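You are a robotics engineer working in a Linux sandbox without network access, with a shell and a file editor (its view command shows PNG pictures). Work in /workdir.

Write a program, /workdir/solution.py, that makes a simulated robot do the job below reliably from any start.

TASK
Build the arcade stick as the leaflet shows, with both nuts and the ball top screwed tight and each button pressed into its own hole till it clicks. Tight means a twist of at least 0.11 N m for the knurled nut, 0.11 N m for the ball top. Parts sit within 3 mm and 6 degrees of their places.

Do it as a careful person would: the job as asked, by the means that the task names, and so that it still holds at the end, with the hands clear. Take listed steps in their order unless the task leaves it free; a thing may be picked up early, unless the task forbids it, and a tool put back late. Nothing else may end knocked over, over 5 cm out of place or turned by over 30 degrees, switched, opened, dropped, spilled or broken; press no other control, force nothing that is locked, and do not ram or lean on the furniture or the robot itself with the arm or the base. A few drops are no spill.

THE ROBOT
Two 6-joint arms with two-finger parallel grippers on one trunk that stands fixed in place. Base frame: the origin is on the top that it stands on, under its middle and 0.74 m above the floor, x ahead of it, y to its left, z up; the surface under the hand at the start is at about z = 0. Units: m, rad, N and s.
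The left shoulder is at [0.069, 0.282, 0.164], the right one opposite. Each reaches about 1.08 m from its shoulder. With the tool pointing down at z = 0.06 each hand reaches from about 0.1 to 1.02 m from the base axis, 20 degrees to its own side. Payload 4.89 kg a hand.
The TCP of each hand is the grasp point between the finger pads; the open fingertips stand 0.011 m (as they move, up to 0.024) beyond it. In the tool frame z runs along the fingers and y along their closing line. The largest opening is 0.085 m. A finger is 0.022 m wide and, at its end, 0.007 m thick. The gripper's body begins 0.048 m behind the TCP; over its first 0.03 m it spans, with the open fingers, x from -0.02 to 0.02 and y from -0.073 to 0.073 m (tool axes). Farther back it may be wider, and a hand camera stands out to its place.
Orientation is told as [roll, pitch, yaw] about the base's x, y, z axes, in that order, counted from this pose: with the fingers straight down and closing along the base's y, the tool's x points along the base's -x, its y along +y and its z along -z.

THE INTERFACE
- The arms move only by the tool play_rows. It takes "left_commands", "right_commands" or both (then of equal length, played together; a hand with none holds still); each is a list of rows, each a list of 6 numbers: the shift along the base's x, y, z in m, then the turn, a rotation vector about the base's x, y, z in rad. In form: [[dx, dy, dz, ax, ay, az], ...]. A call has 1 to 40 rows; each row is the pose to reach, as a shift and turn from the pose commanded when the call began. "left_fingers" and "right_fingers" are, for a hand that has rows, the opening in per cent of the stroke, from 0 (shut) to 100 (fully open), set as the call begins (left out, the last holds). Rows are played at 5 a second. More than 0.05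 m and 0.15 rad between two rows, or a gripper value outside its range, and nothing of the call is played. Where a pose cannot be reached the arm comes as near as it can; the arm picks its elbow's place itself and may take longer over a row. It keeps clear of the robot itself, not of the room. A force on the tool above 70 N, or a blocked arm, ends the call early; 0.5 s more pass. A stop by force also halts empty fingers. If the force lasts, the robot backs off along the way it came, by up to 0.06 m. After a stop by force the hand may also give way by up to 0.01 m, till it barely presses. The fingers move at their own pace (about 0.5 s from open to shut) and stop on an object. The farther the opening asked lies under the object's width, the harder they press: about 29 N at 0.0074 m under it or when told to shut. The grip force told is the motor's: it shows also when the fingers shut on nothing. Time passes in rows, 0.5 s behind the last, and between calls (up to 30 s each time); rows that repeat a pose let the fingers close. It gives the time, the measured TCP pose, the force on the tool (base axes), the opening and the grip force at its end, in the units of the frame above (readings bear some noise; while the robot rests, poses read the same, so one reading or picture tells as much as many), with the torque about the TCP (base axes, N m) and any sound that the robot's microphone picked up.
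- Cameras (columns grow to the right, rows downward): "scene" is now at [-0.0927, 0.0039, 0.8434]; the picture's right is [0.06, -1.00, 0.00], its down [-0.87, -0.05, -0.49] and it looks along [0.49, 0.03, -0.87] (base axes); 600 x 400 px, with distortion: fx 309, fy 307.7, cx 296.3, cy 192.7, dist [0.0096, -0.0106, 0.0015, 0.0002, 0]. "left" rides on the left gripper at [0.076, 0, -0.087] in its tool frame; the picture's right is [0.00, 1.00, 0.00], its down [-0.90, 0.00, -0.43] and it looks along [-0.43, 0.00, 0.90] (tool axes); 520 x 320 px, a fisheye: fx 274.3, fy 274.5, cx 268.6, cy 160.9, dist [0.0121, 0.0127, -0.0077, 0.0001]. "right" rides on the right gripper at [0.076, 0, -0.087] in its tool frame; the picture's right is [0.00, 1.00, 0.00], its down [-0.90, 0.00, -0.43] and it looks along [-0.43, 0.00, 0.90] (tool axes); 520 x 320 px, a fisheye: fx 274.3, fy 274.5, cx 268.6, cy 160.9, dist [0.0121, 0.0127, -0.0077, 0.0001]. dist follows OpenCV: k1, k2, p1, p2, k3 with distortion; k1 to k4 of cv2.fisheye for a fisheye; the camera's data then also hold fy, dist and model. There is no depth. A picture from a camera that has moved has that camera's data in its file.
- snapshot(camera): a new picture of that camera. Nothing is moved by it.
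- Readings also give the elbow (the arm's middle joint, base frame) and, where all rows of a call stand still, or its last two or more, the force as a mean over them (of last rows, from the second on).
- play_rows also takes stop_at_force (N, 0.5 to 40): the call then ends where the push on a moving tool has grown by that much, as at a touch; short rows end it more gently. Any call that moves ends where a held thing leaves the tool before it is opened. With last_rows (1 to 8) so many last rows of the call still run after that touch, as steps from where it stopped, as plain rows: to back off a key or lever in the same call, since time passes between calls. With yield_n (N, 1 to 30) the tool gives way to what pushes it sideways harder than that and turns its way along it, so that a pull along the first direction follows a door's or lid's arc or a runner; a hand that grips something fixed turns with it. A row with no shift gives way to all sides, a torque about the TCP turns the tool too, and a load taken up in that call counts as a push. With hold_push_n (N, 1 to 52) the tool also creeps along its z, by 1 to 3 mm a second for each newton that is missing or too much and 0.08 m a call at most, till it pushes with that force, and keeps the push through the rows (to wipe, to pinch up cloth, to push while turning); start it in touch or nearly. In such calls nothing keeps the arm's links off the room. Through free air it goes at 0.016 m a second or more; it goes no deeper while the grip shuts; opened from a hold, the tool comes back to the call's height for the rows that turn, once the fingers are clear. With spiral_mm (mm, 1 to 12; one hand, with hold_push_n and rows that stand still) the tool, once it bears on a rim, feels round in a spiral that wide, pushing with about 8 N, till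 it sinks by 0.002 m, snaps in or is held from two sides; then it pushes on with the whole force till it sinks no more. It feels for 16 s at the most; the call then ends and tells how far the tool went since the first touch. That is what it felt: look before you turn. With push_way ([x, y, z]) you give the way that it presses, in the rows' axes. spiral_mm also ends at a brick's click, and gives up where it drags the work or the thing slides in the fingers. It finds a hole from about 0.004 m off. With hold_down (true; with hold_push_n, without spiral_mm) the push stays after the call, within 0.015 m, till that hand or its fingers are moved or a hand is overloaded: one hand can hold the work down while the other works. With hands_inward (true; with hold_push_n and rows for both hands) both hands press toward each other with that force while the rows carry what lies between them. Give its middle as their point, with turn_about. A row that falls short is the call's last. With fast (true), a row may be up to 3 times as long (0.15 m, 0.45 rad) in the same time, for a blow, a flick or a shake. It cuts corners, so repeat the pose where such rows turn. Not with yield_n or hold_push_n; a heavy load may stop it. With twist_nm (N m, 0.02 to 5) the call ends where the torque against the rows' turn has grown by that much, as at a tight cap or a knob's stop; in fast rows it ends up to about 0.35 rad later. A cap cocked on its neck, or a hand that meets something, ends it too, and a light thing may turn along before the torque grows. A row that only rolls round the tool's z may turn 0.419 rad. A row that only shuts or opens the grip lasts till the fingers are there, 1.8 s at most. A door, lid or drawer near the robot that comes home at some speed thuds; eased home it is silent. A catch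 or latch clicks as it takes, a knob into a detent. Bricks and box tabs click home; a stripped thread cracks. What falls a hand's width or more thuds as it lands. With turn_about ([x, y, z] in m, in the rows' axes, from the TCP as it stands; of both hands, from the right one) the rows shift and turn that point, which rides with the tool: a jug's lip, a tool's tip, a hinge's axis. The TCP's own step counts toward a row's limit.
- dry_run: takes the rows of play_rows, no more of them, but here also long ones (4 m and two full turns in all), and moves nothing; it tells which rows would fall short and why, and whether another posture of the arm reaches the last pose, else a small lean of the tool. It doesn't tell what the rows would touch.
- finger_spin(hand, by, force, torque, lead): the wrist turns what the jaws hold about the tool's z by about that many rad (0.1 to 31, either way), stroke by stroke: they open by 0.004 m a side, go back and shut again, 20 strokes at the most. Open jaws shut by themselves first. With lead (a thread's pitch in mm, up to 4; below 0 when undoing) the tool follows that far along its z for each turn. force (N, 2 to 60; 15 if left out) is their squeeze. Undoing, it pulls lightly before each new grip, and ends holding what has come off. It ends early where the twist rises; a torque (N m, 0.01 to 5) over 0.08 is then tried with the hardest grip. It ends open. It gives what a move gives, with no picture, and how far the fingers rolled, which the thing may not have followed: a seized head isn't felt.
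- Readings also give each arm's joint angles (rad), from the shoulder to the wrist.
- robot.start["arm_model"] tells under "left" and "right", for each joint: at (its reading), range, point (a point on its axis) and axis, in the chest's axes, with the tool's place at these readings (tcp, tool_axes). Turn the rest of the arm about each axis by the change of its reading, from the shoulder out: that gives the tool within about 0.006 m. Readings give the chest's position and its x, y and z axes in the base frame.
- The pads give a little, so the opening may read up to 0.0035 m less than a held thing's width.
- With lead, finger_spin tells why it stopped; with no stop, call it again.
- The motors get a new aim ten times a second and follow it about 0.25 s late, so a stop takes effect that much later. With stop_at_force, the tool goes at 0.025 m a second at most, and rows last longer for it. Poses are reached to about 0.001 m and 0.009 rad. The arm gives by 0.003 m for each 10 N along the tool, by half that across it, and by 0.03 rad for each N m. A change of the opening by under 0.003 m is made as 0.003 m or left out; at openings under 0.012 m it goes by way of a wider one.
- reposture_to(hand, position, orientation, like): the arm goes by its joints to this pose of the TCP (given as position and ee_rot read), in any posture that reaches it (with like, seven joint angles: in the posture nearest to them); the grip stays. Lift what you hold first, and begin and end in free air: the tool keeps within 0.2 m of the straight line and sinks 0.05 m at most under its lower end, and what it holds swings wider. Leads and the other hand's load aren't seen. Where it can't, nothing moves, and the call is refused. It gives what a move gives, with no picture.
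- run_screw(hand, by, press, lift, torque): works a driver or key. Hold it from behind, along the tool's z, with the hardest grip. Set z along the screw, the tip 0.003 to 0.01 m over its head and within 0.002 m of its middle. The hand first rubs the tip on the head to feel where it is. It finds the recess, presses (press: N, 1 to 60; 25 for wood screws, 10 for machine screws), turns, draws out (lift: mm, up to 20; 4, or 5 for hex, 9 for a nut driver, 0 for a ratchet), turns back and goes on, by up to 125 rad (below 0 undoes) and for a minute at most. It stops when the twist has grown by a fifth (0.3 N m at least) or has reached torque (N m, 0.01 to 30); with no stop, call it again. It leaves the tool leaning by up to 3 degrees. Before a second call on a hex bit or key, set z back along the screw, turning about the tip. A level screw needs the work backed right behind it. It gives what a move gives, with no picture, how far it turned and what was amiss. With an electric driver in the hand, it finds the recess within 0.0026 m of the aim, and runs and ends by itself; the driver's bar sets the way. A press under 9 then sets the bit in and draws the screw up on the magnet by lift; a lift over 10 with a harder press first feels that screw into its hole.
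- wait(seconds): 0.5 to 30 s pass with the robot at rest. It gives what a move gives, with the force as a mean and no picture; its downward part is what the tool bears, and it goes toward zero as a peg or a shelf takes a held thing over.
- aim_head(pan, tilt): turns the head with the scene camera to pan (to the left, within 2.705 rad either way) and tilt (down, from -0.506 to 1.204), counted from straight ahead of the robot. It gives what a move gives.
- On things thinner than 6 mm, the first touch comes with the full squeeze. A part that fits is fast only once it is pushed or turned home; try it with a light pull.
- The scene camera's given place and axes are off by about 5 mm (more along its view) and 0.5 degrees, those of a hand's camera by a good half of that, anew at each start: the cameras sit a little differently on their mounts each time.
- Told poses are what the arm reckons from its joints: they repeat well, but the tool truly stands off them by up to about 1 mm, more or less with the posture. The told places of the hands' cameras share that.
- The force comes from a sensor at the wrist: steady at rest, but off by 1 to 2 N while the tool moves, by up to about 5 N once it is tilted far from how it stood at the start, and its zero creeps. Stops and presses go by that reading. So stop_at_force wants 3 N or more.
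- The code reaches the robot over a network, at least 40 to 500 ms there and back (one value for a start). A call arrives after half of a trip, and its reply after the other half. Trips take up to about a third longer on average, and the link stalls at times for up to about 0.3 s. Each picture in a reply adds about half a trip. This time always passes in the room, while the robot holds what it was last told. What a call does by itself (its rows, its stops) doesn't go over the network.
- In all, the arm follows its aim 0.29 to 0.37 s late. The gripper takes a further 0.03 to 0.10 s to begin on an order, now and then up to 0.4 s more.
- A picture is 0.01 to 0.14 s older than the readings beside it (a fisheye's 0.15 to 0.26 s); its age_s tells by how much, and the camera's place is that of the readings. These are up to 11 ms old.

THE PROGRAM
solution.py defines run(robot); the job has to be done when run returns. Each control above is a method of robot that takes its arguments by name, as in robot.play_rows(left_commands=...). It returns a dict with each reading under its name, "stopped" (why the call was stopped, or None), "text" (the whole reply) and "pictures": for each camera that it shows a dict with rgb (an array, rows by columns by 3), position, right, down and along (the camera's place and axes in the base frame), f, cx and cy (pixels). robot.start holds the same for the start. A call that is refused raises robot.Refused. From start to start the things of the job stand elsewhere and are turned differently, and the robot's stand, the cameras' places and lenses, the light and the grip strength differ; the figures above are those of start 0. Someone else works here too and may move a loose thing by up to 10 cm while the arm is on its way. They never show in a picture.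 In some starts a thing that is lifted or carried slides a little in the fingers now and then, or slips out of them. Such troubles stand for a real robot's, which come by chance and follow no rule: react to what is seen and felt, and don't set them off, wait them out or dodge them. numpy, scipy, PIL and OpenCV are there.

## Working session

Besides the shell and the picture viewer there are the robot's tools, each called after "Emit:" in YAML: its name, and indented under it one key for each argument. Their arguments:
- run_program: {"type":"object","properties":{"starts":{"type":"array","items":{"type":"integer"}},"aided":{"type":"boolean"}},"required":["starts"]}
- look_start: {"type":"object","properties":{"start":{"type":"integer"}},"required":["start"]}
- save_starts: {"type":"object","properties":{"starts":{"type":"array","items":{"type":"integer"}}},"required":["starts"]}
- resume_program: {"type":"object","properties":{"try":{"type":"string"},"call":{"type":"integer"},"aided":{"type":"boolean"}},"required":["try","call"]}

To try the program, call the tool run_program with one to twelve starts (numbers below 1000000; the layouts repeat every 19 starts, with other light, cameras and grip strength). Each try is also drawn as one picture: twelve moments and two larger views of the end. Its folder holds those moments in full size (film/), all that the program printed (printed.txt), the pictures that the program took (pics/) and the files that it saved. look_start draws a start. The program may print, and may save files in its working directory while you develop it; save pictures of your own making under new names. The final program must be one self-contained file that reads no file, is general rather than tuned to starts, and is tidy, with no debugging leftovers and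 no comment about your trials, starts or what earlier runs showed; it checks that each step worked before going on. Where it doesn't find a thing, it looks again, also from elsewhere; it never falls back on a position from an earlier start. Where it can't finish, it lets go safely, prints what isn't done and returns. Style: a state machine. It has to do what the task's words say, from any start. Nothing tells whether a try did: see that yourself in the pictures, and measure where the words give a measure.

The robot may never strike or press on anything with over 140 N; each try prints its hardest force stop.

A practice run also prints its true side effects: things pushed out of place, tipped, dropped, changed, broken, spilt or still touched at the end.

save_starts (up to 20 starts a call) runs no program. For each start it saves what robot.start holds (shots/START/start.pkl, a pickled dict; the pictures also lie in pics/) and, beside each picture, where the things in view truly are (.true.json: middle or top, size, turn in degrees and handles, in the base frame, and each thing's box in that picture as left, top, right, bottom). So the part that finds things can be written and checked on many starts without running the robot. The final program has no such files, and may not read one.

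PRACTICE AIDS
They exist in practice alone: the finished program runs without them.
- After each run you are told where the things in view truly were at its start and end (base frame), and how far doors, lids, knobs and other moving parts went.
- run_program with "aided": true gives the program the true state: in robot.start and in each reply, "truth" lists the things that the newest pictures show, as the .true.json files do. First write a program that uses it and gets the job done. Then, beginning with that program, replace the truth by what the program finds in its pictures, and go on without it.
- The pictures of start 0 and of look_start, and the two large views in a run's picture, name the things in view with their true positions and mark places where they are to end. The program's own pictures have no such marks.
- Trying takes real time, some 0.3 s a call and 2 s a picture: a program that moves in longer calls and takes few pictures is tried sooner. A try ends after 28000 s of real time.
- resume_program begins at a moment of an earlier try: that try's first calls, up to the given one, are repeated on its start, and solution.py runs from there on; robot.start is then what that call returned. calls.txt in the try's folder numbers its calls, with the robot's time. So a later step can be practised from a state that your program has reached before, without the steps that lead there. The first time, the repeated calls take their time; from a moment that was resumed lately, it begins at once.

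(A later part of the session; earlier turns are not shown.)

```bash
cd /workdir; cat dev/s4_arm.py dev/s3_room.py
```

```text
# ---------------------------------------------------------------- an arm

UPPER_ARM, FOREARM, WRIST_OFFSET, WRIST_LINK, HAND_LENGTH = 0.425, 0.392, 0.134, 0.100, 0.242
ROLL_LIMIT = 2.9
HAND_SPHERES = np.array([(0, 0, 130, 55), (-80, 0, 95, 40), (0, 45, 55, 35), (0, -45, 55, 35),
                         (0, 40, 0, 22), (0, -40, 0, 22), (0, 0, -10, 22)]) * MM


class Arm:
    """One arm, with the pose that it was last told and its camera's measured mounting."""

    def __init__(self, job, hand):
        self.job, self.hand, self.side = job, hand, SIDE[hand]
        self.shoulder = np.array(job.reply["chest position"]) + job.reply["arm_model"][hand]["point"][0]
        self.mount, self.held, self.bumps = None, None, []
        self.sync()

    def read(self, name):
        return np.array(self.job.reply[f"{self.hand}_{name}"], float)

    @property
    def position(self):
        return self.read("position")

    @property
    def attitude(self):
        return Rotation.from_euler("xyz", self.read("ee_rot")).as_matrix()

    @property
    def width(self):
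        return float(self.read("width"))

    def sync(self, share=1.0):
        """Moves the reckoned commanded pose toward the measured one."""
        if share == 1.0:
            self.aim, self.aim_attitude = self.position, self.attitude
        else:
            self.aim = self.aim + share * (self.position - self.aim)
            self.aim_attitude = turn(share * turn_vector(self.attitude @ self.aim_attitude.T)) @ self.aim_attitude

    # -- kinematics

    def wrist_frame(self, position, back):
        """The wrist's middle, the arm's plane and the axis from which the hand's roll is counted."""
        wrist = position + HAND_LENGTH * back
        out = (wrist - self.shoulder)[:2]
        pan = math.atan2(out[1], out[0]) + self.side * math.asin(min(1.0, WRIST_OFFSET / np.linalg.norm(out)))
        return wrist, pan, unit(np.cross(heading(pan + math.pi / 2), back))

    def roll(self, position, attitude):
        zero = self.wrist_frame(position, attitude[:, 2])[2]
        return math.atan2(np.cross(zero, attitude[:, 0]) @ attitude[:, 2], zero @ attitude[:, 0])

    def rolled(self, position, back, roll):
        ahead = turn(back * roll) @ self.wrist_frame(position, back)[2]
        return np.stack([ahead, np.cross(back, ahead), back], 1)

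    def links(self, position, attitude):
        """Points along the forearm and the wrist, or None where the arm cannot take the pose."""
        wrist, pan, zero = self.wrist_frame(position, attitude[:, 2])
        across = heading(pan + math.pi / 2)
        knuckle = wrist - WRIST_LINK * zero
        reach, rise = (knuckle - self.shoulder) @ heading(pan), knuckle[2] - self.shoulder[2]
        span = math.hypot(reach, rise)
        if (not 0.14 < span < 0.80 or abs(attitude[:, 2] @ across) > 0.93
                or apart(wrist, self.shoulder) < 0.235):
            return None
        lift = math.atan2(rise, reach) + math.acos((UPPER_ARM ** 2 + span ** 2 - FOREARM ** 2) / (2 * UPPER_ARM * span))
        elbow = self.shoulder + UPPER_ARM * (math.cos(lift) * heading(pan) + math.sin(lift) * UP)
        end = knuckle + self.side * WRIST_OFFSET * across
        return np.vstack([np.linspace(elbow, end, 5), (end + knuckle) / 2, knuckle, wrist, wrist - 0.06 * attitude[:, 2]])

    def spheres(self, position, attitude):
        """The middles and the radii of spheres that roughly fill the arm and the hand."""
        links = self.links(position, attitude)
        links = np.empty((0, 3)) if links is None else links
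        return (np.vstack([links, position + HAND_SPHERES[:, :3] @ attitude.T]),
                np.r_[np.full(len(links), LINK_RADIUS), HAND_SPHERES[:, 3]])

    def line(self, position, attitude, step=0.04, start=None):
        """Poses along a straight line; the hand rolls the way that keeps its wrist in range."""
        first, first_attitude = start or (self.aim, self.aim_attitude)
        rolls = self.roll(first, first_attitude), self.roll(position, attitude)
        count = max(1, math.ceil(np.linalg.norm(position - first) / step))
        if np.linalg.norm(turn_vector(attitude @ first_attitude.T)) < 0.03 and abs(rolls[1] - rolls[0]) < 2.0:
            return [(first + (position - first) * k / count, attitude) for k in range(1, count + 1)]
        while True:
            poses = [(first, first_attitude)]
            for share in np.arange(1, count + 1) / count:
                place = first + (position - first) * share
                back = unit(first_attitude[:, 2] * (1 - share) + attitude[:, 2] * share)
                poses.append((place, self.rolled(place, back, rolls[0] * (1 - share) + rolls[1] * share)))
            most = max(np.linalg.norm(turn_vector(b[1] @ a[1].T)) for a, b in zip(poses, poses[1:]))
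            if most < 0.14 or count > 120:
                return poses[1:]
            count = max(count + 1, math.ceil(count * most / 0.135))

    # -- moves

    def rows(self, poses):
        """The poses as shifts and turns from the commanded one, the turns growing on past a half turn."""
        rows, last = [], np.zeros(3)
        for position, attitude in poses:
            twist = turn_vector(attitude @ self.aim_attitude.T)
            last = min(twist, twist - 2 * math.pi * unit(twist), key=lambda v: np.linalg.norm(v - last))
            rows.append([float(v) for v in (*(position - self.aim), *last)])
        return rows

    def can(self, poses, onward=()):
        poses = poses[::-1][::math.ceil(len(poses) / 14)][::-1] + list(onward)
        try:
            reply = self.job.robot.dry_run(**{f"{self.hand}_commands": self.rows(poses)})
        except self.job.robot.Refused:
            return False
        return "fall short" not in reply["text"]

    def play(self, poses, opening=None, **options):
        if opening is not None:
            options[f"{self.hand}_fingers"] = float(np.clip(100 * opening / STROKE, 0, 100))
        self.job.call("play_rows", **{f"{self.hand}_commands": self.rows(poses)}, **options)
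        self.aim, self.aim_attitude = poses[-1]

    def follow(self, poses, opening=None, rest=1):
        """Moves through free air, and checks that the hand arrives."""
        start, poses = (self.aim, self.aim_attitude), poses + poses[-1:] * rest
        size = math.ceil(len(poses) / math.ceil(len(poses) / 22))
        for first in range(0, len(poses), size):
            self.play(poses[first:first + size], opening)
            stopped, miss = self.job.reply["stopped"], self.miss((self.aim, self.aim_attitude))
            if stopped or miss > 5:
                self.sync()
                if stopped and "held thing" not in stopped:
                    self.back_off([start] + poses[:first + size])
                raise Trouble(f"the {self.hand} arm stopped short ({stopped})")
        self.sync(1.0 if miss > 1 else 0.3)

    def miss(self, pose):
        """How far the hand is from the pose, in units of its usual precision."""
        return max(np.linalg.norm(self.position - pose[0]) / MM,
                   np.linalg.norm(turn_vector(self.attitude @ pose[1].T)) / 0.008)

    def back_off(self, poses):
        """Notes where the wrist met something, and goes back a little along the way."""
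        self.bumps.append(self.position + HAND_LENGTH * self.attitude[:, 2])
        earlier = poses[:1 + int(np.argmin([self.miss(pose) for pose in poses]))]
        self.play(self.line(*next((pose for pose in earlier[::-1] if self.miss(pose) > 40), poses[0]), 0.02))
        self.sync()

    def has_lost_hold(self):
        return self.held is not None and self.width < 0.6 * self.held.kind.width

    def move(self, position=None, attitude=None, opening=None, step=0.04, rest=1):
        position = self.aim if position is None else np.asarray(position, float)
        attitude = self.aim_attitude if attitude is None else attitude
        self.follow(self.line(position, attitude, step), opening, rest)

    def settle(self, position, attitude):
        """Goes to a near pose, and makes up for what is missing there."""
        self.move(position, attitude, step=0.02, rest=2)
        for _ in range(2):
            if apart(self.position, position) > 0.3 * MM:
                self.sync()
                self.move(position, attitude)

    def touch(self, position, force, step=2 * MM, gentle=0.0):
        """Goes straight toward the position, the last `gentle` m slowly; tells whether it ended at a touch."""
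        near = (position + gentle * unit(self.aim - position), self.aim_attitude)
        poses = self.line(*near, step) + self.line(position, self.aim_attitude, 1.3 * MM, near)
        for first in range(0, len(poses), 40):
            self.play(poses[first:first + 40], stop_at_force=force)
            if self.job.reply["stopped"]:
                self.sync()
                if self.has_lost_hold():
                    raise Trouble(f"the {self.held.kind.name} left the fingers")
                return True
        if np.linalg.norm(self.position - position) > 4 * MM:
            self.sync()
            raise Trouble(f"the {self.hand} arm stopped short")
        return False

    def feel_around(self):
        """Lets a part that bears on a rim feel its way in."""
        self.play([(self.aim, self.aim_attitude)] * 5, hold_push_n=5, spiral_mm=2)
        self.sync()

    def set_fingers(self, opening):
        self.play([(self.aim, self.aim_attitude)] * 4, opening)

    # -- what the hand holds and sees

    def to_base(self, seen):
        return seen._replace(middle=self.position + self.attitude @ seen.middle, axes=self.attitude @ seen.axes)

    def to_hand(self, seen):
        return seen._replace(middle=(seen.middle - self.position) @ self.attitude, axes=self.attitude.T @ seen.axes)

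    def points(self, opening=None):
        """Points on the hand and on what it holds, in its own axes."""
        return np.vstack([hand_points(opening or self.width), *(blocks_of(self.held) if self.held else [])])

    def look(self, past_load=True):
        self.job.call("snapshot", camera=self.hand)
        return self.view(past_load)

    def load_seen(self):
        """The held part, in the hand's axes, as the last picture shows it."""
        held, moves = self.to_base(self.held), freedom((5, 0, 0), axes=self.attitude)
        return self.to_hand(fit(held.kind, [self.view(False)], held.middle, held.axes, moves, (14, 8, 4, 2, 2)))

    def view(self, past_load=True):
        """The last picture, without the fingers and, if so asked, without what they hold."""
        view = View(self.job.pictures[self.hand], self.mount)
        for side in (1, -1):
            view.mask(self.position + finger_points(self.width, side) @ self.attitude.T)
        if self.held and past_load:
            view.mask(blocks_of(self.to_base(self.held))[0])
        return view


# ---------------------------------------------------------------- the workplace

CELL = 2 * MM
CORNER = np.array([-0.10, -0.80])
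CELLS = np.stack(np.broadcast_arrays(CORNER[0] + CELL * np.arange(480)[:, None],
                                     CORNER[1] + CELL * np.arange(800)[None, :], 0.0), -1)

# Measured from the tray's middle: what bounds the bench, and the leaflet that leans on the back wall.
BENCH_HALF, BACK_WALL = 0.59, 0.35
LEAFLET_FOOT, LEAFLET_HALF, LEAFLET_SLOPE, LEAFLET_TOP = 0.155, 0.215, 1.98, 0.27
# Where the axes of the arm's links may go, clear of the rack on the left and of the sill on the right.
LINK_LEFT, LINK_RIGHT, LINK_AHEAD, LINK_RADIUS = 0.525, -0.51, 0.28, 0.065


def height_at(relief, points):
    cells = np.clip(np.round((points[..., :2] - CORNER) / CELL).astype(int), 0, np.array(relief.shape) - 1)
    return relief[cells[..., 0], cells[..., 1]]


def built_up(relief, blocks):
    """The relief with upright blocks on it, each as wide and as high as its points."""
    layer = np.zeros_like(relief)
    for points in sorted(blocks, key=lambda points: points[:, 2].max()):
        corners = cv2.convexHull(((points[:, 1::-1] - CORNER[::-1]) / CELL * 16).astype(np.int32))
        cv2.fillConvexPoly(layer, corners, float(points[:, 2].max()), shift=4)
    return np.maximum(relief, layer)


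def widened(relief, margin):
    size = 2 * round(margin / CELL) + 1
    return cv2.dilate(relief, cv2.getStructuringElement(cv2.MORPH_ELLIPSE, (size, size)))


def blocks_of(sighting):
    return [sighting.middle + block @ sighting.axes.T for block in sighting.kind.blocks]


def apart(first, second):
    return float(np.linalg.norm((first - second)[:2]))


class Room:
    """What is known of the bench: the tray, the case with what is on it, the cloth and the loose parts."""

    def __init__(self, tray, case, bases):
        self.case, self.bases = case, bases
        self.fitted, self.filled, self.loose = [], set(), []
        self.mislaid = None
        self.cloth = np.zeros(CELLS.shape[:2], np.uint8)
        self.set_tray(tray)

    def set_tray(self, tray):
        self.tray = tray
        x, y = np.moveaxis(((CELLS - tray.middle) @ tray.axes)[..., :2], -1, 0)
        within = np.minimum(TRAY.half[0] - np.abs(x), TRAY.half[1] - np.abs(y))
        self.floor = np.where(within > 0, TRAY.floor, 0.0).astype(np.float32)
        ground = np.where((within > 0) & (within < TRAY.rim_width), TRAY.rim, self.floor)
        x, y = np.moveaxis((CELLS - tray.middle)[..., :2], -1, 0)
        leaflet = np.clip((x - LEAFLET_FOOT) * LEAFLET_SLOPE + 0.02, 0, LEAFLET_TOP)
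        ground = np.where((np.abs(y) < LEAFLET_HALF) & (x > LEAFLET_FOOT), leaflet, ground)
        ground = np.where((np.abs(y) > BENCH_HALF) | (x > BACK_WALL), 2.0, ground)
        posts = [tray.middle + tray.axes @ [px, py, 0.0] + circle(radius, top) for px, py, radius, top in TRAY.pegs]
        posts += [at_height(base, 0.0) + circle(0.078, 0.22) for base in self.bases] + [circle(0.05, 0.22)]
        self.ground = built_up(ground.astype(np.float32), posts)

    def on_case(self, local):
        """A point given over the panel, in the case's axes."""
        return placed(self.case, local[:2], local[2])

    def fixed_relief(self):
        """The height everywhere of all but the loose things."""
        blocks = [placed(self.case, CASE_HALF * [[1, 1], [-1, 1], [-1, -1], [1, -1]])]
        blocks += [self.on_case([*(WELL + [0, reach]), 0]) + circle(2 * MM, STUD_HEIGHT)
                   for reach in (-STUD_REACH, STUD_REACH)]
        for kind, local in self.fitted:
            blocks += blocks_of(Sighting(kind, self.on_case(local), yawed(self.case[3]), 1.0))
        return built_up(self.ground, blocks)

    def relief(self, without=None):
        """The height everywhere of everything, but for what was seen where the sighting `without` is."""
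        folds = cv2.distanceTransform(self.cloth, cv2.DIST_L2, 3) * CELL
        relief = np.maximum(self.fixed_relief(), np.minimum(0.055, folds + 0.006 * self.cloth))
        others = [seen for seen in self.loose if seen.score > 0.45
                  and (without is None or apart(seen.middle, without.middle) > without.kind.span)]
        return built_up(relief, [block for seen in others for block in blocks_of(seen)])

    def overreach(self, links):
        """How far the arm's links lie beyond the space that is free for them."""
        if links is None:
            return 1.0
        local = links[1:] - self.tray.middle
        x, y, z = local.T
        slope = unit(np.array([1.0, 0.0, LEAFLET_SLOPE]))
        up = np.clip((local - [LEAFLET_FOOT, 0, 0]) @ slope, 0, LEAFLET_TOP / slope[2])
        nearest = up[:, None] * slope + np.column_stack([x * 0 + LEAFLET_FOOT, y.clip(-LEAFLET_HALF, LEAFLET_HALF), z * 0])
        return max(0.0, y.max() - LINK_LEFT, LINK_RIGHT - y.min(), x.max() - LINK_AHEAD, 0.09 - z.min(),
                   LINK_RADIUS - np.linalg.norm(local - nearest, axis=1).min())

    def over_case(self, point):
        return bool((np.abs(localised(self.case, point)) < CASE_HALF).all())

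    def hole_at(self, point):
        """The name of the empty hole under this point, if there is one."""
        return next((name for name in HOLES if name not in self.filled
                     and np.linalg.norm(localised(self.case, point) - hole(name)) < 0.007), None)

    def supports(self, kind, point):
        """The heights of what a part at this point may rest on."""
        if self.over_case(point):
            sunk = [PANEL_Z - 0.019] if kind in BUTTONS.values() and self.hole_at(point) else []
            return [PANEL_Z, PANEL_Z + (-0.022 if kind is LEVER else 0.0025)] + sunk
        heights = [float(height_at(self.floor, point))]
        if kind is WASHER and apart(point, self.tray.middle + self.tray.axes @ TRAY.pedestal) < 0.02:
            return [TRAY.pedestal[2]] + heights
        near = height_at(self.ground, point + circle(0.004, 0.0))
        return heights + [TRAY.rim] * bool(np.isclose(near, TRAY.rim).any())

    # -- looking

    def recognise(self, kind, views, guess, thorough):
        """The best fit among the ways in which the part may rest about here."""
        sight = unit(guess.middle - views[-1].eye)
        ways = [guess.axes if kind in (LEVER, BALL) else np.eye(3)]
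        for tilt in kind.tilts if thorough else ():
            ways += [leaning(yaw, tilt) for yaw in np.radians(np.arange(0, 360, 30 if tilt < 3 else 360))]
        fits = []
        for floor, axes in itertools.product(self.supports(kind, guess.middle), ways):
            middle = guess.middle + sight * (floor + kind.rest(axes[:, 2]) - guess.middle[2]) / sight[2]
            turning = kind is LEVER or abs(axes[2, 2]) < 0.9 and kind is not BALL
            moves = freedom((5, 5, 2 * (kind is BALL and len(views) > 1)), (0, 0, 10 * turning))
            seen = fit(kind, views, middle, axes, moves, (7, 4, 2, 2))
            fits.append((seen.score + 0.06 * (axes[2, 2] > 0.9), len(fits), seen))
        return max(fits)[2]

    def identify(self, lead, views, kinds):
        """The part as near views show it, or None if they show nothing or another of these kinds."""
        guess = self.recognise(lead.kind, views[-1:], lead, False)
        rivals = [self.recognise(kind, views, start, True) for kind in set(kinds) if kind.colour == lead.kind.colour
                  for start in (lead, guess)]
        seen = max(rivals, key=lambda seen: seen.score)
        if seen.score < 0.55 and lead.kind is self.mislaid and len(lead.kind.tilts):
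            for yaw, tilt in itertools.product(np.radians(np.arange(0, 360, 45)), np.radians([30, 65, 115, 150])):
                propped = fit(lead.kind, views, seen.middle, leaning(yaw, tilt), freedom((5, 5, 5), (15, 15, 15)), (7, 4, 3, 2, 2))
                rivals.append(propped._replace(score=propped.score - 0.1))
            seen = max(rivals, key=lambda seen: seen.score)
        return seen if seen.kind is lead.kind and seen.score > 0.38 and any(has_colour(view, seen) for view in views) else None

    def on_spot(self, view, kind, seat, most):
        """The part if the view shows it at its seat or up to `most` over it, else None."""
        moves = freedom((1, 1, 0), (0, 0, 1)) if kind is LEVER else freedom((0.4, 0.4, 3))
        fits = [fit(kind, [view], seat + rise * UP, yawed(self.case[3]), moves, (4, 3, 2))
                for rise in np.arange(0, most + MM, 3.2 * MM)]
        fits = [seen for seen in fits if apart(seen.middle, seat) < 2 * MM and seen.middle[2] > seat[2] - 5 * MM
                and seen.score > 0.45 and has_colour(view, seen)]
        return max(fits, key=lambda seen: seen.score - 3 * (seen.middle[2] - seat[2]), default=None)

    def notice(self, view, kinds):
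        """Notes the parts of these kinds that the view shows, and where the cloth lies."""
        middle = view.eye + np.clip(view.on_plane(view.centre, 0.0) - view.eye, -0.2, 0.2)
        flat, _, pixels = view.plan_view(view.rgb, at_height(middle, 0.02), (0.3, 0.3), 1.5 * MM)
        fixed = self.fixed_relief()

        def open_spots(kind, strength, least, count, rise):
            """The strongest spots, at this height over the bench or, for a mislaid part, over the case."""
            spots = []
            for peak in peaks(strength * view.shows(pixels), 6, least, 80):
                high = view.on_plane(pixels[peak], PANEL_Z + rise)
                spots.append(high if kind is self.mislaid and self.over_case(high)
                             else view.on_plane(pixels[peak], TRAY.floor + rise))
            return [spot for spot in spots if self.is_open(view, kind, spot, fixed)][:count]

        self.loose = [self.seen_again(view, old) if self.is_open(view, old.kind, old.middle, fixed) else old
                      for old in self.loose]
        self.loose = [seen for seen in self.loose if seen.score > 0.3]
        for kind in sorted(set(kinds) - {LEVER}, key=lambda kind: kind.name):
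            strength = blobs(tint(flat, kind.colour), min(kind.radius, 0.014) * 0.7 / (1.5 * MM))
            for spot in open_spots(kind, strength, 0.035, 10 if kind is self.mislaid else 5, max(kind.foot, 0.008)):
                guess = Sighting(kind, spot, np.eye(3), 0.0)
                seen = self.recognise(kind, [view], guess, False)
                self.note(view, seen if seen.score > 0.65 else self.recognise(kind, [view], guess, True), fixed)
        if LEVER in kinds:
            holes = open_spots(LEVER, blobs(tint(flat, "black"), 1.5), 0.06, 25, LEVER.foot)
            for first, second in itertools.combinations(holes, 2):
                if abs(np.linalg.norm(first - second) - 2 * STUD_REACH) < 0.005:
                    axes = yawed(math.atan2(*(first - second)[1::-1]) + math.pi / 2)
                    guess = Sighting(LEVER, (first + second) / 2, axes, 0.0)
                    self.note(view, self.recognise(LEVER, [view], guess, False), fixed)
        self.note_cloth(view)

    def seen_again(self, view, old):
        """The sighting, weighed with what this view shows there."""
        if view.shows(view.pixels(old.middle + old.kind.points[::7] @ old.axes.T)).mean() < 0.8:
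            return old
        new = fit(old.kind, [view], old.middle, old.axes, freedom((3, 3, 0), (0, 0, 3)), (5, 3, 2))
        score = new.score * has_colour(view, new)
        return (new if score > 0.6 else old)._replace(score=(old.score + score) / 2)

    def is_open(self, view, kind, point, fixed):
        """Whether such a part may lie at this point, and the view reaches it past all that is fixed."""
        if self.over_case(point):
            behind = view.on_plane(view.pixels(point), PANEL_Z)
            if kind is not self.mislaid or kind.colour == "black" and self.hole_at(behind):
                return False
            point = at_height(point, max(point[2], PANEL_Z))
        sight = point + (view.eye - point) * np.linspace(0, 0.8, 30)[:, None]
        return bool(np.linalg.norm(view.eye - point) < 0.45 and point[0] > CORNER[0]
                    and (height_at(fixed, sight) < sight[:, 2] + 0.004).all())

    def note(self, view, seen, fixed):
        """Keeps a fair sighting, unless as good a one is known there."""
        same = [old for old in self.loose if old.kind is seen.kind and apart(old.middle, seen.middle) < 0.014]
        least = 0.4 if seen.axes[2, 2] > 0.9 or seen.kind is self.mislaid else 0.5
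        if (seen.score > max([least] + [old.score + 0.2 for old in same]) and has_colour(view, seen)
                and self.is_open(view, seen.kind, seen.middle, fixed)):
            self.forget(seen.middle, seen.kind)
            self.loose.append(seen._replace(score=0.9 * seen.score))

    def forget(self, point, kind=None):
        self.loose = [old for old in self.loose if apart(old.middle, point) >= 0.014 or kind not in (None, old.kind)]

    def note_cloth(self, view):
        pixels = view.pixels(CELLS + 0.008 * UP)
        rgb = sample(view.rgb, pixels)
        steep = np.linalg.norm(CELLS[..., :2] - view.eye[:2], axis=-1) < 0.8 * view.eye[2]
        shown = steep & view.shows(pixels) & (tint(rgb, "red") < 0.5)
        self.cloth[shown] = tint(rgb, "teal")[shown] > 0.3
        self.cloth = cv2.morphologyEx(self.cloth, cv2.MORPH_OPEN, np.ones((3, 3)))

    def leads(self, kind):
        """The sightings of this kind, the most trustworthy first."""
        def trust(seen):
            rivals = [old.score for old in self.loose if apart(old.middle, seen.middle) < 0.014]
            return 2 * seen.score - max(rivals)

        return sorted((seen for seen in self.loose if seen.kind is kind), key=trust, reverse=True)


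def shows_colour(view, colour, point):
    """Whether a button of this colour fills the hole under the point."""
    rgb = sample(view.rgb, view.pixels(point + circle(0.007, 0.0)))
    if colour == "white":
        return bool(np.median(rgb.min(1)) > 0.4 * np.percentile(view.rgb.min(2), 85))
    return bool(tint(rgb[None], colour).mean() > 0.5)


def has_colour(view, seen):
    """Whether the inside of the outline has the part's colour."""
    if seen.kind is LEVER:
        return True
    points, _, _ = seen.kind.outline(view, seen.middle, seen.axes)
    pixels = view.pixels(points[:48])
    rings = pixels.mean(0) + (pixels - pixels.mean(0)) * np.array([0.45, 0.6, 0.75, 1.35])[:, None, None]
    rgb = sample(view.rgb, rings)
    shade = tint(rgb, seen.kind.colour)
    if COLOURS[seen.kind.colour][1]:
        return shade[:3].mean() > 0.5
    colourful = np.median(np.ptp(rgb[:3], axis=-1) / (rgb[:3].max(-1) + 20))
    return colourful < 0.2 and np.mean(np.median(shade[:3], axis=0) > shade[3] + 0.12) > 0.55
```

```bash
cd /workdir; cat dev/s1_core.py
```

```text
"""Builds the arcade stick: lever unit, nuts, shaft cover, dust washer, ball top, buttons."""
import functools
import itertools
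import math
from collections import namedtuple

import cv2
import numpy as np
from scipy.optimize import least_squares
from scipy.spatial.transform import Rotation

MM = 1e-3
UP = np.array([0.0, 0.0, 1.0])
HANDS = ("left", "right")
SIDE = {"left": 1.0, "right": -1.0}

# The gripper. A hand's attitude is its turn from "fingers down, closing along y".
TOOL_AXES = np.diag([-1.0, 1.0, -1.0])
CAMERA_AT = np.array([-0.076, 0.0, 0.087])
STROKE = 0.085


class Trouble(Exception):
    """A step did not work as planned."""


def turn(vector):
    return Rotation.from_rotvec(vector).as_matrix()


def turn_vector(matrix):
    return Rotation.from_matrix(matrix).as_rotvec()


def yawed(angle):
    return turn([0.0, 0.0, angle])


def wrap(angle, period=2 * math.pi):
    return (angle + period / 2) % period - period / 2


def unit(vector):
    return vector / np.maximum(np.linalg.norm(vector, axis=-1, keepdims=True), 1e-12)


def heading(angle):
    angle = np.asarray(angle, float)
    return np.stack([np.cos(angle), np.sin(angle), np.zeros_like(angle)], -1)


def at_height(point, z):
    return np.array([point[0], point[1], z])


def upright_axes(axis):
    """Axes whose third one is `axis`, by the shortest turn from the base's."""
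    pivot = np.cross(UP, axis)
    return turn((unit(pivot) if pivot.any() else np.eye(3)[0]) * angle_between(UP, axis))


def angle_between(first, second):
    return np.arccos(np.clip((first * second).sum(-1), -1.0, 1.0))


def leaning(yaw, tilt):
    """The attitude whose back leans toward the heading `yaw`, with the camera on its upper side."""
    return yawed(yaw) @ turn([0.0, tilt, 0.0])


def circle(radius, z, count=40):
    return radius * heading(np.arange(count) * 2 * math.pi / count) + z * UP


def tip_depth(opening):
    """How far the fingertips stand beyond the TCP at this opening."""
    return math.sqrt(0.057 ** 2 - (opening / 2 - 0.0055) ** 2) - 0.0325


def finger_points(opening, side):
    """Points on the faces of one finger and its links, from the TCP in the hand's axes."""
    levels = ((0, 11, 7), (6, 11, 13), (14, 11, 13), (24, 11, 13), (36, 11, 15), (42, 14, 36), (56, 19, 38))
    return np.array([(x * half * MM, side * (opening / 2 + y * thickness * MM), rise * MM - tip_depth(opening))
                     for rise, half, thickness in levels for x in (-1, -0.5, 0, 0.5, 1) for y in (0, 0.5, 1)])


@functools.lru_cache(maxsize=32)
def hand_points(opening):
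    """Points on the fingers, the gripper's body, the wrist and the camera."""
    body = [(x, y, 0.048) for x in (-0.02, 0.02) for y in np.linspace(-0.073, 0.073, 9)]
    camera = [(x, y, z) for x, z in ((-0.052, 0.075), (-0.076, 0.075), (-0.100, 0.075), (-0.112, 0.11))
              for y in (-0.024, 0, 0.024)]
    return np.vstack([finger_points(opening, 1), finger_points(opening, -1), body, camera,
                      circle(0.040, 0.08, 12), circle(0.045, 0.12, 12), circle(0.050, 0.17, 12)])


# ---------------------------------------------------------------- cameras

class View:
    """A picture with its camera; `mount` is the measured error of the camera's mounting."""

    def __init__(self, picture, mount=None):
        self.picture = picture
        self.rgb = np.asarray(picture["rgb"], np.float32)
        self.free = np.ones(self.rgb.shape[:2], np.float32)
        axes = np.stack([picture["right"], picture["down"], picture["along"]], 1)
        self.axes = Rotation.from_matrix(axes).as_matrix()
        self.eye = np.array(picture["position"], float)
        if mount is not None:
            self.eye = self.eye + self.axes @ mount[:3]
            self.axes = self.axes @ turn(mount[3:])
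        self.focal = np.array([picture["f"], picture.get("fy", picture["f"])])
        self.centre = np.array([picture["cx"], picture["cy"]])
        self.dist = np.array(picture.get("dist", [0.0] * 5))
        self.fisheye = picture.get("model") == "fisheye"

    def _bend(self, square):
        k = self.dist
        if self.fisheye:
            return 1 + square * (k[0] + square * (k[1] + square * (k[2] + square * k[3])))
        return 1 + square * (k[0] + square * (k[1] + square * k[4]))

    def pixels(self, points):
        local = (np.asarray(points, float) - self.eye) @ self.axes
        radius = np.maximum(np.hypot(local[..., 0], local[..., 1]), 1e-12)
        angle = np.minimum(np.arctan2(radius, local[..., 2]), 1.35 if self.fisheye else 1.05)
        reach = angle if self.fisheye else np.tan(angle)
        scale = reach * self._bend(reach * reach) / radius
        return local[..., :2] * scale[..., None] * self.focal + self.centre

    def rays(self, pixels):
        flat = (np.asarray(pixels, float) - self.centre) / self.focal
        bent = np.maximum(np.linalg.norm(flat, axis=-1), 1e-12)
        reach = bent
        for _ in range(6):
            reach = bent / self._bend(reach * reach)
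        angle = reach if self.fisheye else np.arctan(reach)
        local = np.concatenate([flat * (np.sin(angle) / bent)[..., None], np.cos(angle)[..., None]], -1)
        return local @ self.axes.T

    def on_plane(self, pixels, z):
        rays = self.rays(pixels)
        return self.eye + rays * ((z - self.eye[2]) / np.minimum(rays[..., 2], -1e-3))[..., None]

    def inside(self, pixels, margin=2):
        rows, columns = self.rgb.shape[:2]
        return ((pixels[..., 0] >= margin) & (pixels[..., 0] <= columns - 1 - margin)
                & (pixels[..., 1] >= margin) & (pixels[..., 1] <= rows - 1 - margin))

    def shows(self, pixels):
        """Whether the pixels are in the picture and not on the fingers."""
        return self.inside(pixels) & (sample(self.free, pixels) > 0.99)

    def mask(self, points):
        cv2.fillConvexPoly(self.free, cv2.convexHull(self.pixels(points).round().astype(np.int32)), 0)

    def grey(self):
        return self.rgb.mean(2)

    def plan_view(self, image, middle, half, step):
        """`image` laid onto the level plane through `middle`: rows run along x, columns along y."""
        x = middle[0] + np.arange(-half[0], half[0] + step / 2, step)
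        y = middle[1] + np.arange(-half[1], half[1] + step / 2, step)
        points = np.stack(np.broadcast_arrays(x[:, None], y[None, :], middle[2]), -1)
        pixels = self.pixels(points)
        return sample(image, pixels), points, pixels


def sample(image, pixels):
    """The image's values at these pixels, interpolated."""
    grid = pixels.reshape(-1, pixels.shape[-2] if pixels.ndim > 1 else 1, 2).astype(np.float32)
    values = cv2.remap(image, grid, None, cv2.INTER_LINEAR, borderMode=cv2.BORDER_REPLICATE)
    return values.reshape(pixels.shape[:-1] + image.shape[2:])


# ---------------------------------------------------------------- the case

PANEL_Z = 0.053
CASE_HALF = np.array([0.130, 0.085])
HOLES = {"green": (22, 8), "yellow": (59, 20), "red": (96, 16), "start": (-4, 58),
         "white": (22, -31), "blue": (59, -19), "orange": (96, -23)}
RING = {name: (15.2 if name == "start" else 18.2) * MM for name in HOLES}
WELL = np.array([-62.0, -8.0]) * MM
WELL_HALF = 25.4 * MM
STUD_REACH = 40 * MM
STUD_HEIGHT = 9 * MM


def placed(pose, local, lift=0.0):
    """Points of a level frame (x, y, z, yaw) in the base frame."""
    local = np.asarray(local, float)
    return (pose[:3] + lift * UP + local[..., :1] * heading(pose[3])
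            + local[..., 1:2] * heading(pose[3] + math.pi / 2))


def localised(pose, points):
    return (points - pose[:3]) @ yawed(pose[3])[:, :2]


def hole(name):
    return np.array(HOLES[name]) * MM


def panel_outline(filled, with_well):
    """Rows of point, outward normal, middle, reach, roundness and fullness for the panel's dark marks."""
    around = heading(np.arange(48) * math.pi / 24)[:, :2]
    marks = [(hole(name) + around * RING[name], around, [*hole(name), RING[name], 1, name in filled])
             for name in HOLES if name != "white" or name not in filled]
    along = np.linspace(-0.021, 0.021, 16)[:, None]
    for normal in heading(np.arange(4) * math.pi / 2)[:, :2] if with_well else ():
        points = WELL + normal * WELL_HALF + along * [-normal[1], normal[0]]
        marks.append((points, np.tile(normal, (16, 1)), [*WELL, WELL_HALF, 0, 0]))
    return np.vstack([np.column_stack([points, normals, np.tile(rest, (len(points), 1))])
                      for points, normals, rest in marks])


def panel_edges(view, pose, outline, span):
    """Pixels where the marks' edges are seen, each with its row of the outline."""
    offsets = np.linspace(-span, span, 41)
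    pixels = view.pixels(placed(pose, outline[:, None, :2] + offsets[None, :, None] * outline[:, None, 2:4]))
    profile = sample(view.rgb.min(2), pixels)
    facing = ((localised(pose, view.eye) - outline[:, :2]) * outline[:, 2:4]).sum(1) > 0
    seen = view.shows(pixels).all(1) & (facing | (outline[:, 8] == 0))
    bright = profile[:, -6:].mean(1)
    dark = profile[:, 8:12].mean(1) if span < 0.003 else 0.35 * bright
    below = profile < ((bright + dark) / 2)[:, None]
    last = 40 - np.argmax(below[:, ::-1], 1)
    level = np.percentile(bright[seen], 75) if seen.any() else 0.0
    good = np.flatnonzero(seen & below.any(1) & (last < 35) & (dark < 0.6 * bright) & (bright > 0.65 * level)
                          & (profile[:, -6:].min(1) > 0.85 * bright))
    last = last[good]
    share = ((bright + dark)[good] / 2 - profile[good, last]) / (profile[good, last + 1] - profile[good, last])
    return pixels[good, last] * (1 - share[:, None]) + pixels[good, last + 1] * share[:, None], outline[good]


def panel_misses(view, pose, pixels, outline):
    """How far (mm) the seen edges lie from the marks."""
    off = localised(pose, view.on_plane(pixels, pose[2])) - outline[:, 4:6]
    reach = np.where(outline[:, 7] > 0, np.linalg.norm(off, axis=1), (off * outline[:, 2:4]).sum(1))
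    return (reach - outline[:, 6]) / MM


def fit_panel(view, pose, outline, free_height=False):
    """Refines the case's pose in one view; also gives the edge points that agree with it."""
    free = np.eye(4)[[0, 1, 2, 3] if free_height else [0, 1, 3]]
    for span in (0.007, 0.005, 0.0025, 0.0025):
        edges = panel_edges(view, pose, outline, span)
        result = least_squares(lambda x: np.r_[panel_misses(view, pose + x @ free, *edges), 10 * x],
                               np.zeros(len(free)), loss="cauchy", f_scale=span * 120, x_scale=MM)
        pose = pose + result.x @ free
    good = np.abs(result.fun[:-len(free)]) < (0.8 if free_height else 0.45)
    return pose, (edges[0][good], edges[1][good])


def fit_mount(pictures, edges, pose):
    """The case's pose and the camera's mounting error that suit all views, and the typical miss (mm)."""
    def shifted(x):
        return np.array([pose[0] + x[0], pose[1] + x[1], PANEL_Z, pose[3] + x[2]])

    def misses(x):
        return np.concatenate([panel_misses(View(picture, x[3:]), shifted(x), *edge)
                               for picture, edge in zip(pictures, edges)] + [20 * x])

    result = least_squares(misses, np.zeros(9), loss="soft_l1", f_scale=0.3, x_scale=MM)
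    return shifted(result.x), result.x[3:], float(np.median(np.abs(result.fun)))


def search_panel(view, filled, with_well, middle, half):
    """The case's rough pose, by matching the pattern of its holes in a plan view."""
    step = 2.5 * MM
    flat, points, _ = view.plan_view(view.rgb.min(2), at_height(middle, PANEL_Z), half, step)
    flat = np.log(flat + 25.0)
    grid = np.arange(-56, 57) * step
    grid = np.stack(np.broadcast_arrays(grid[:, None], grid[None, :], 0.0), -1)
    best = (-1.0, None)
    for yaw in np.radians(np.arange(0, 360, 3)):
        local = grid @ yawed(yaw)[:, :2]
        used = (np.abs(local[..., 0]) < 0.122) & (local[..., 1] > -0.055) & (local[..., 1] < 0.079)
        dark = np.zeros_like(used)
        for name in HOLES:
            distance = np.linalg.norm(local - hole(name), axis=-1)
            if name != "white" or name not in filled:
                dark |= distance < RING[name]
            else:
                used &= distance > RING[name] + 0.003
        if with_well:
            dark |= np.abs(local - WELL).max(-1) < WELL_HALF
        else:
            used &= (np.abs(local - WELL) > [0.035, 0.055]).any(-1)
        weight = used.astype(np.float32)
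        pattern = (weight * (dark[used].mean() - dark)).astype(np.float32)
        total, power, match = (cv2.matchTemplate(image, kernel, cv2.TM_CCORR) for image, kernel in
                               ((flat, weight), (flat * flat, weight), (flat, pattern)))
        spread = np.maximum(power - total ** 2 / weight.sum(), 0.02 * weight.sum())
        score = match / np.sqrt(spread * (pattern ** 2).sum())
        row, column = np.unravel_index(score.argmax(), score.shape)
        if score[row, column] > best[0]:
            best = (score[row, column], np.r_[points[row + 56, column + 56], wrap(yaw)])
    return best
```

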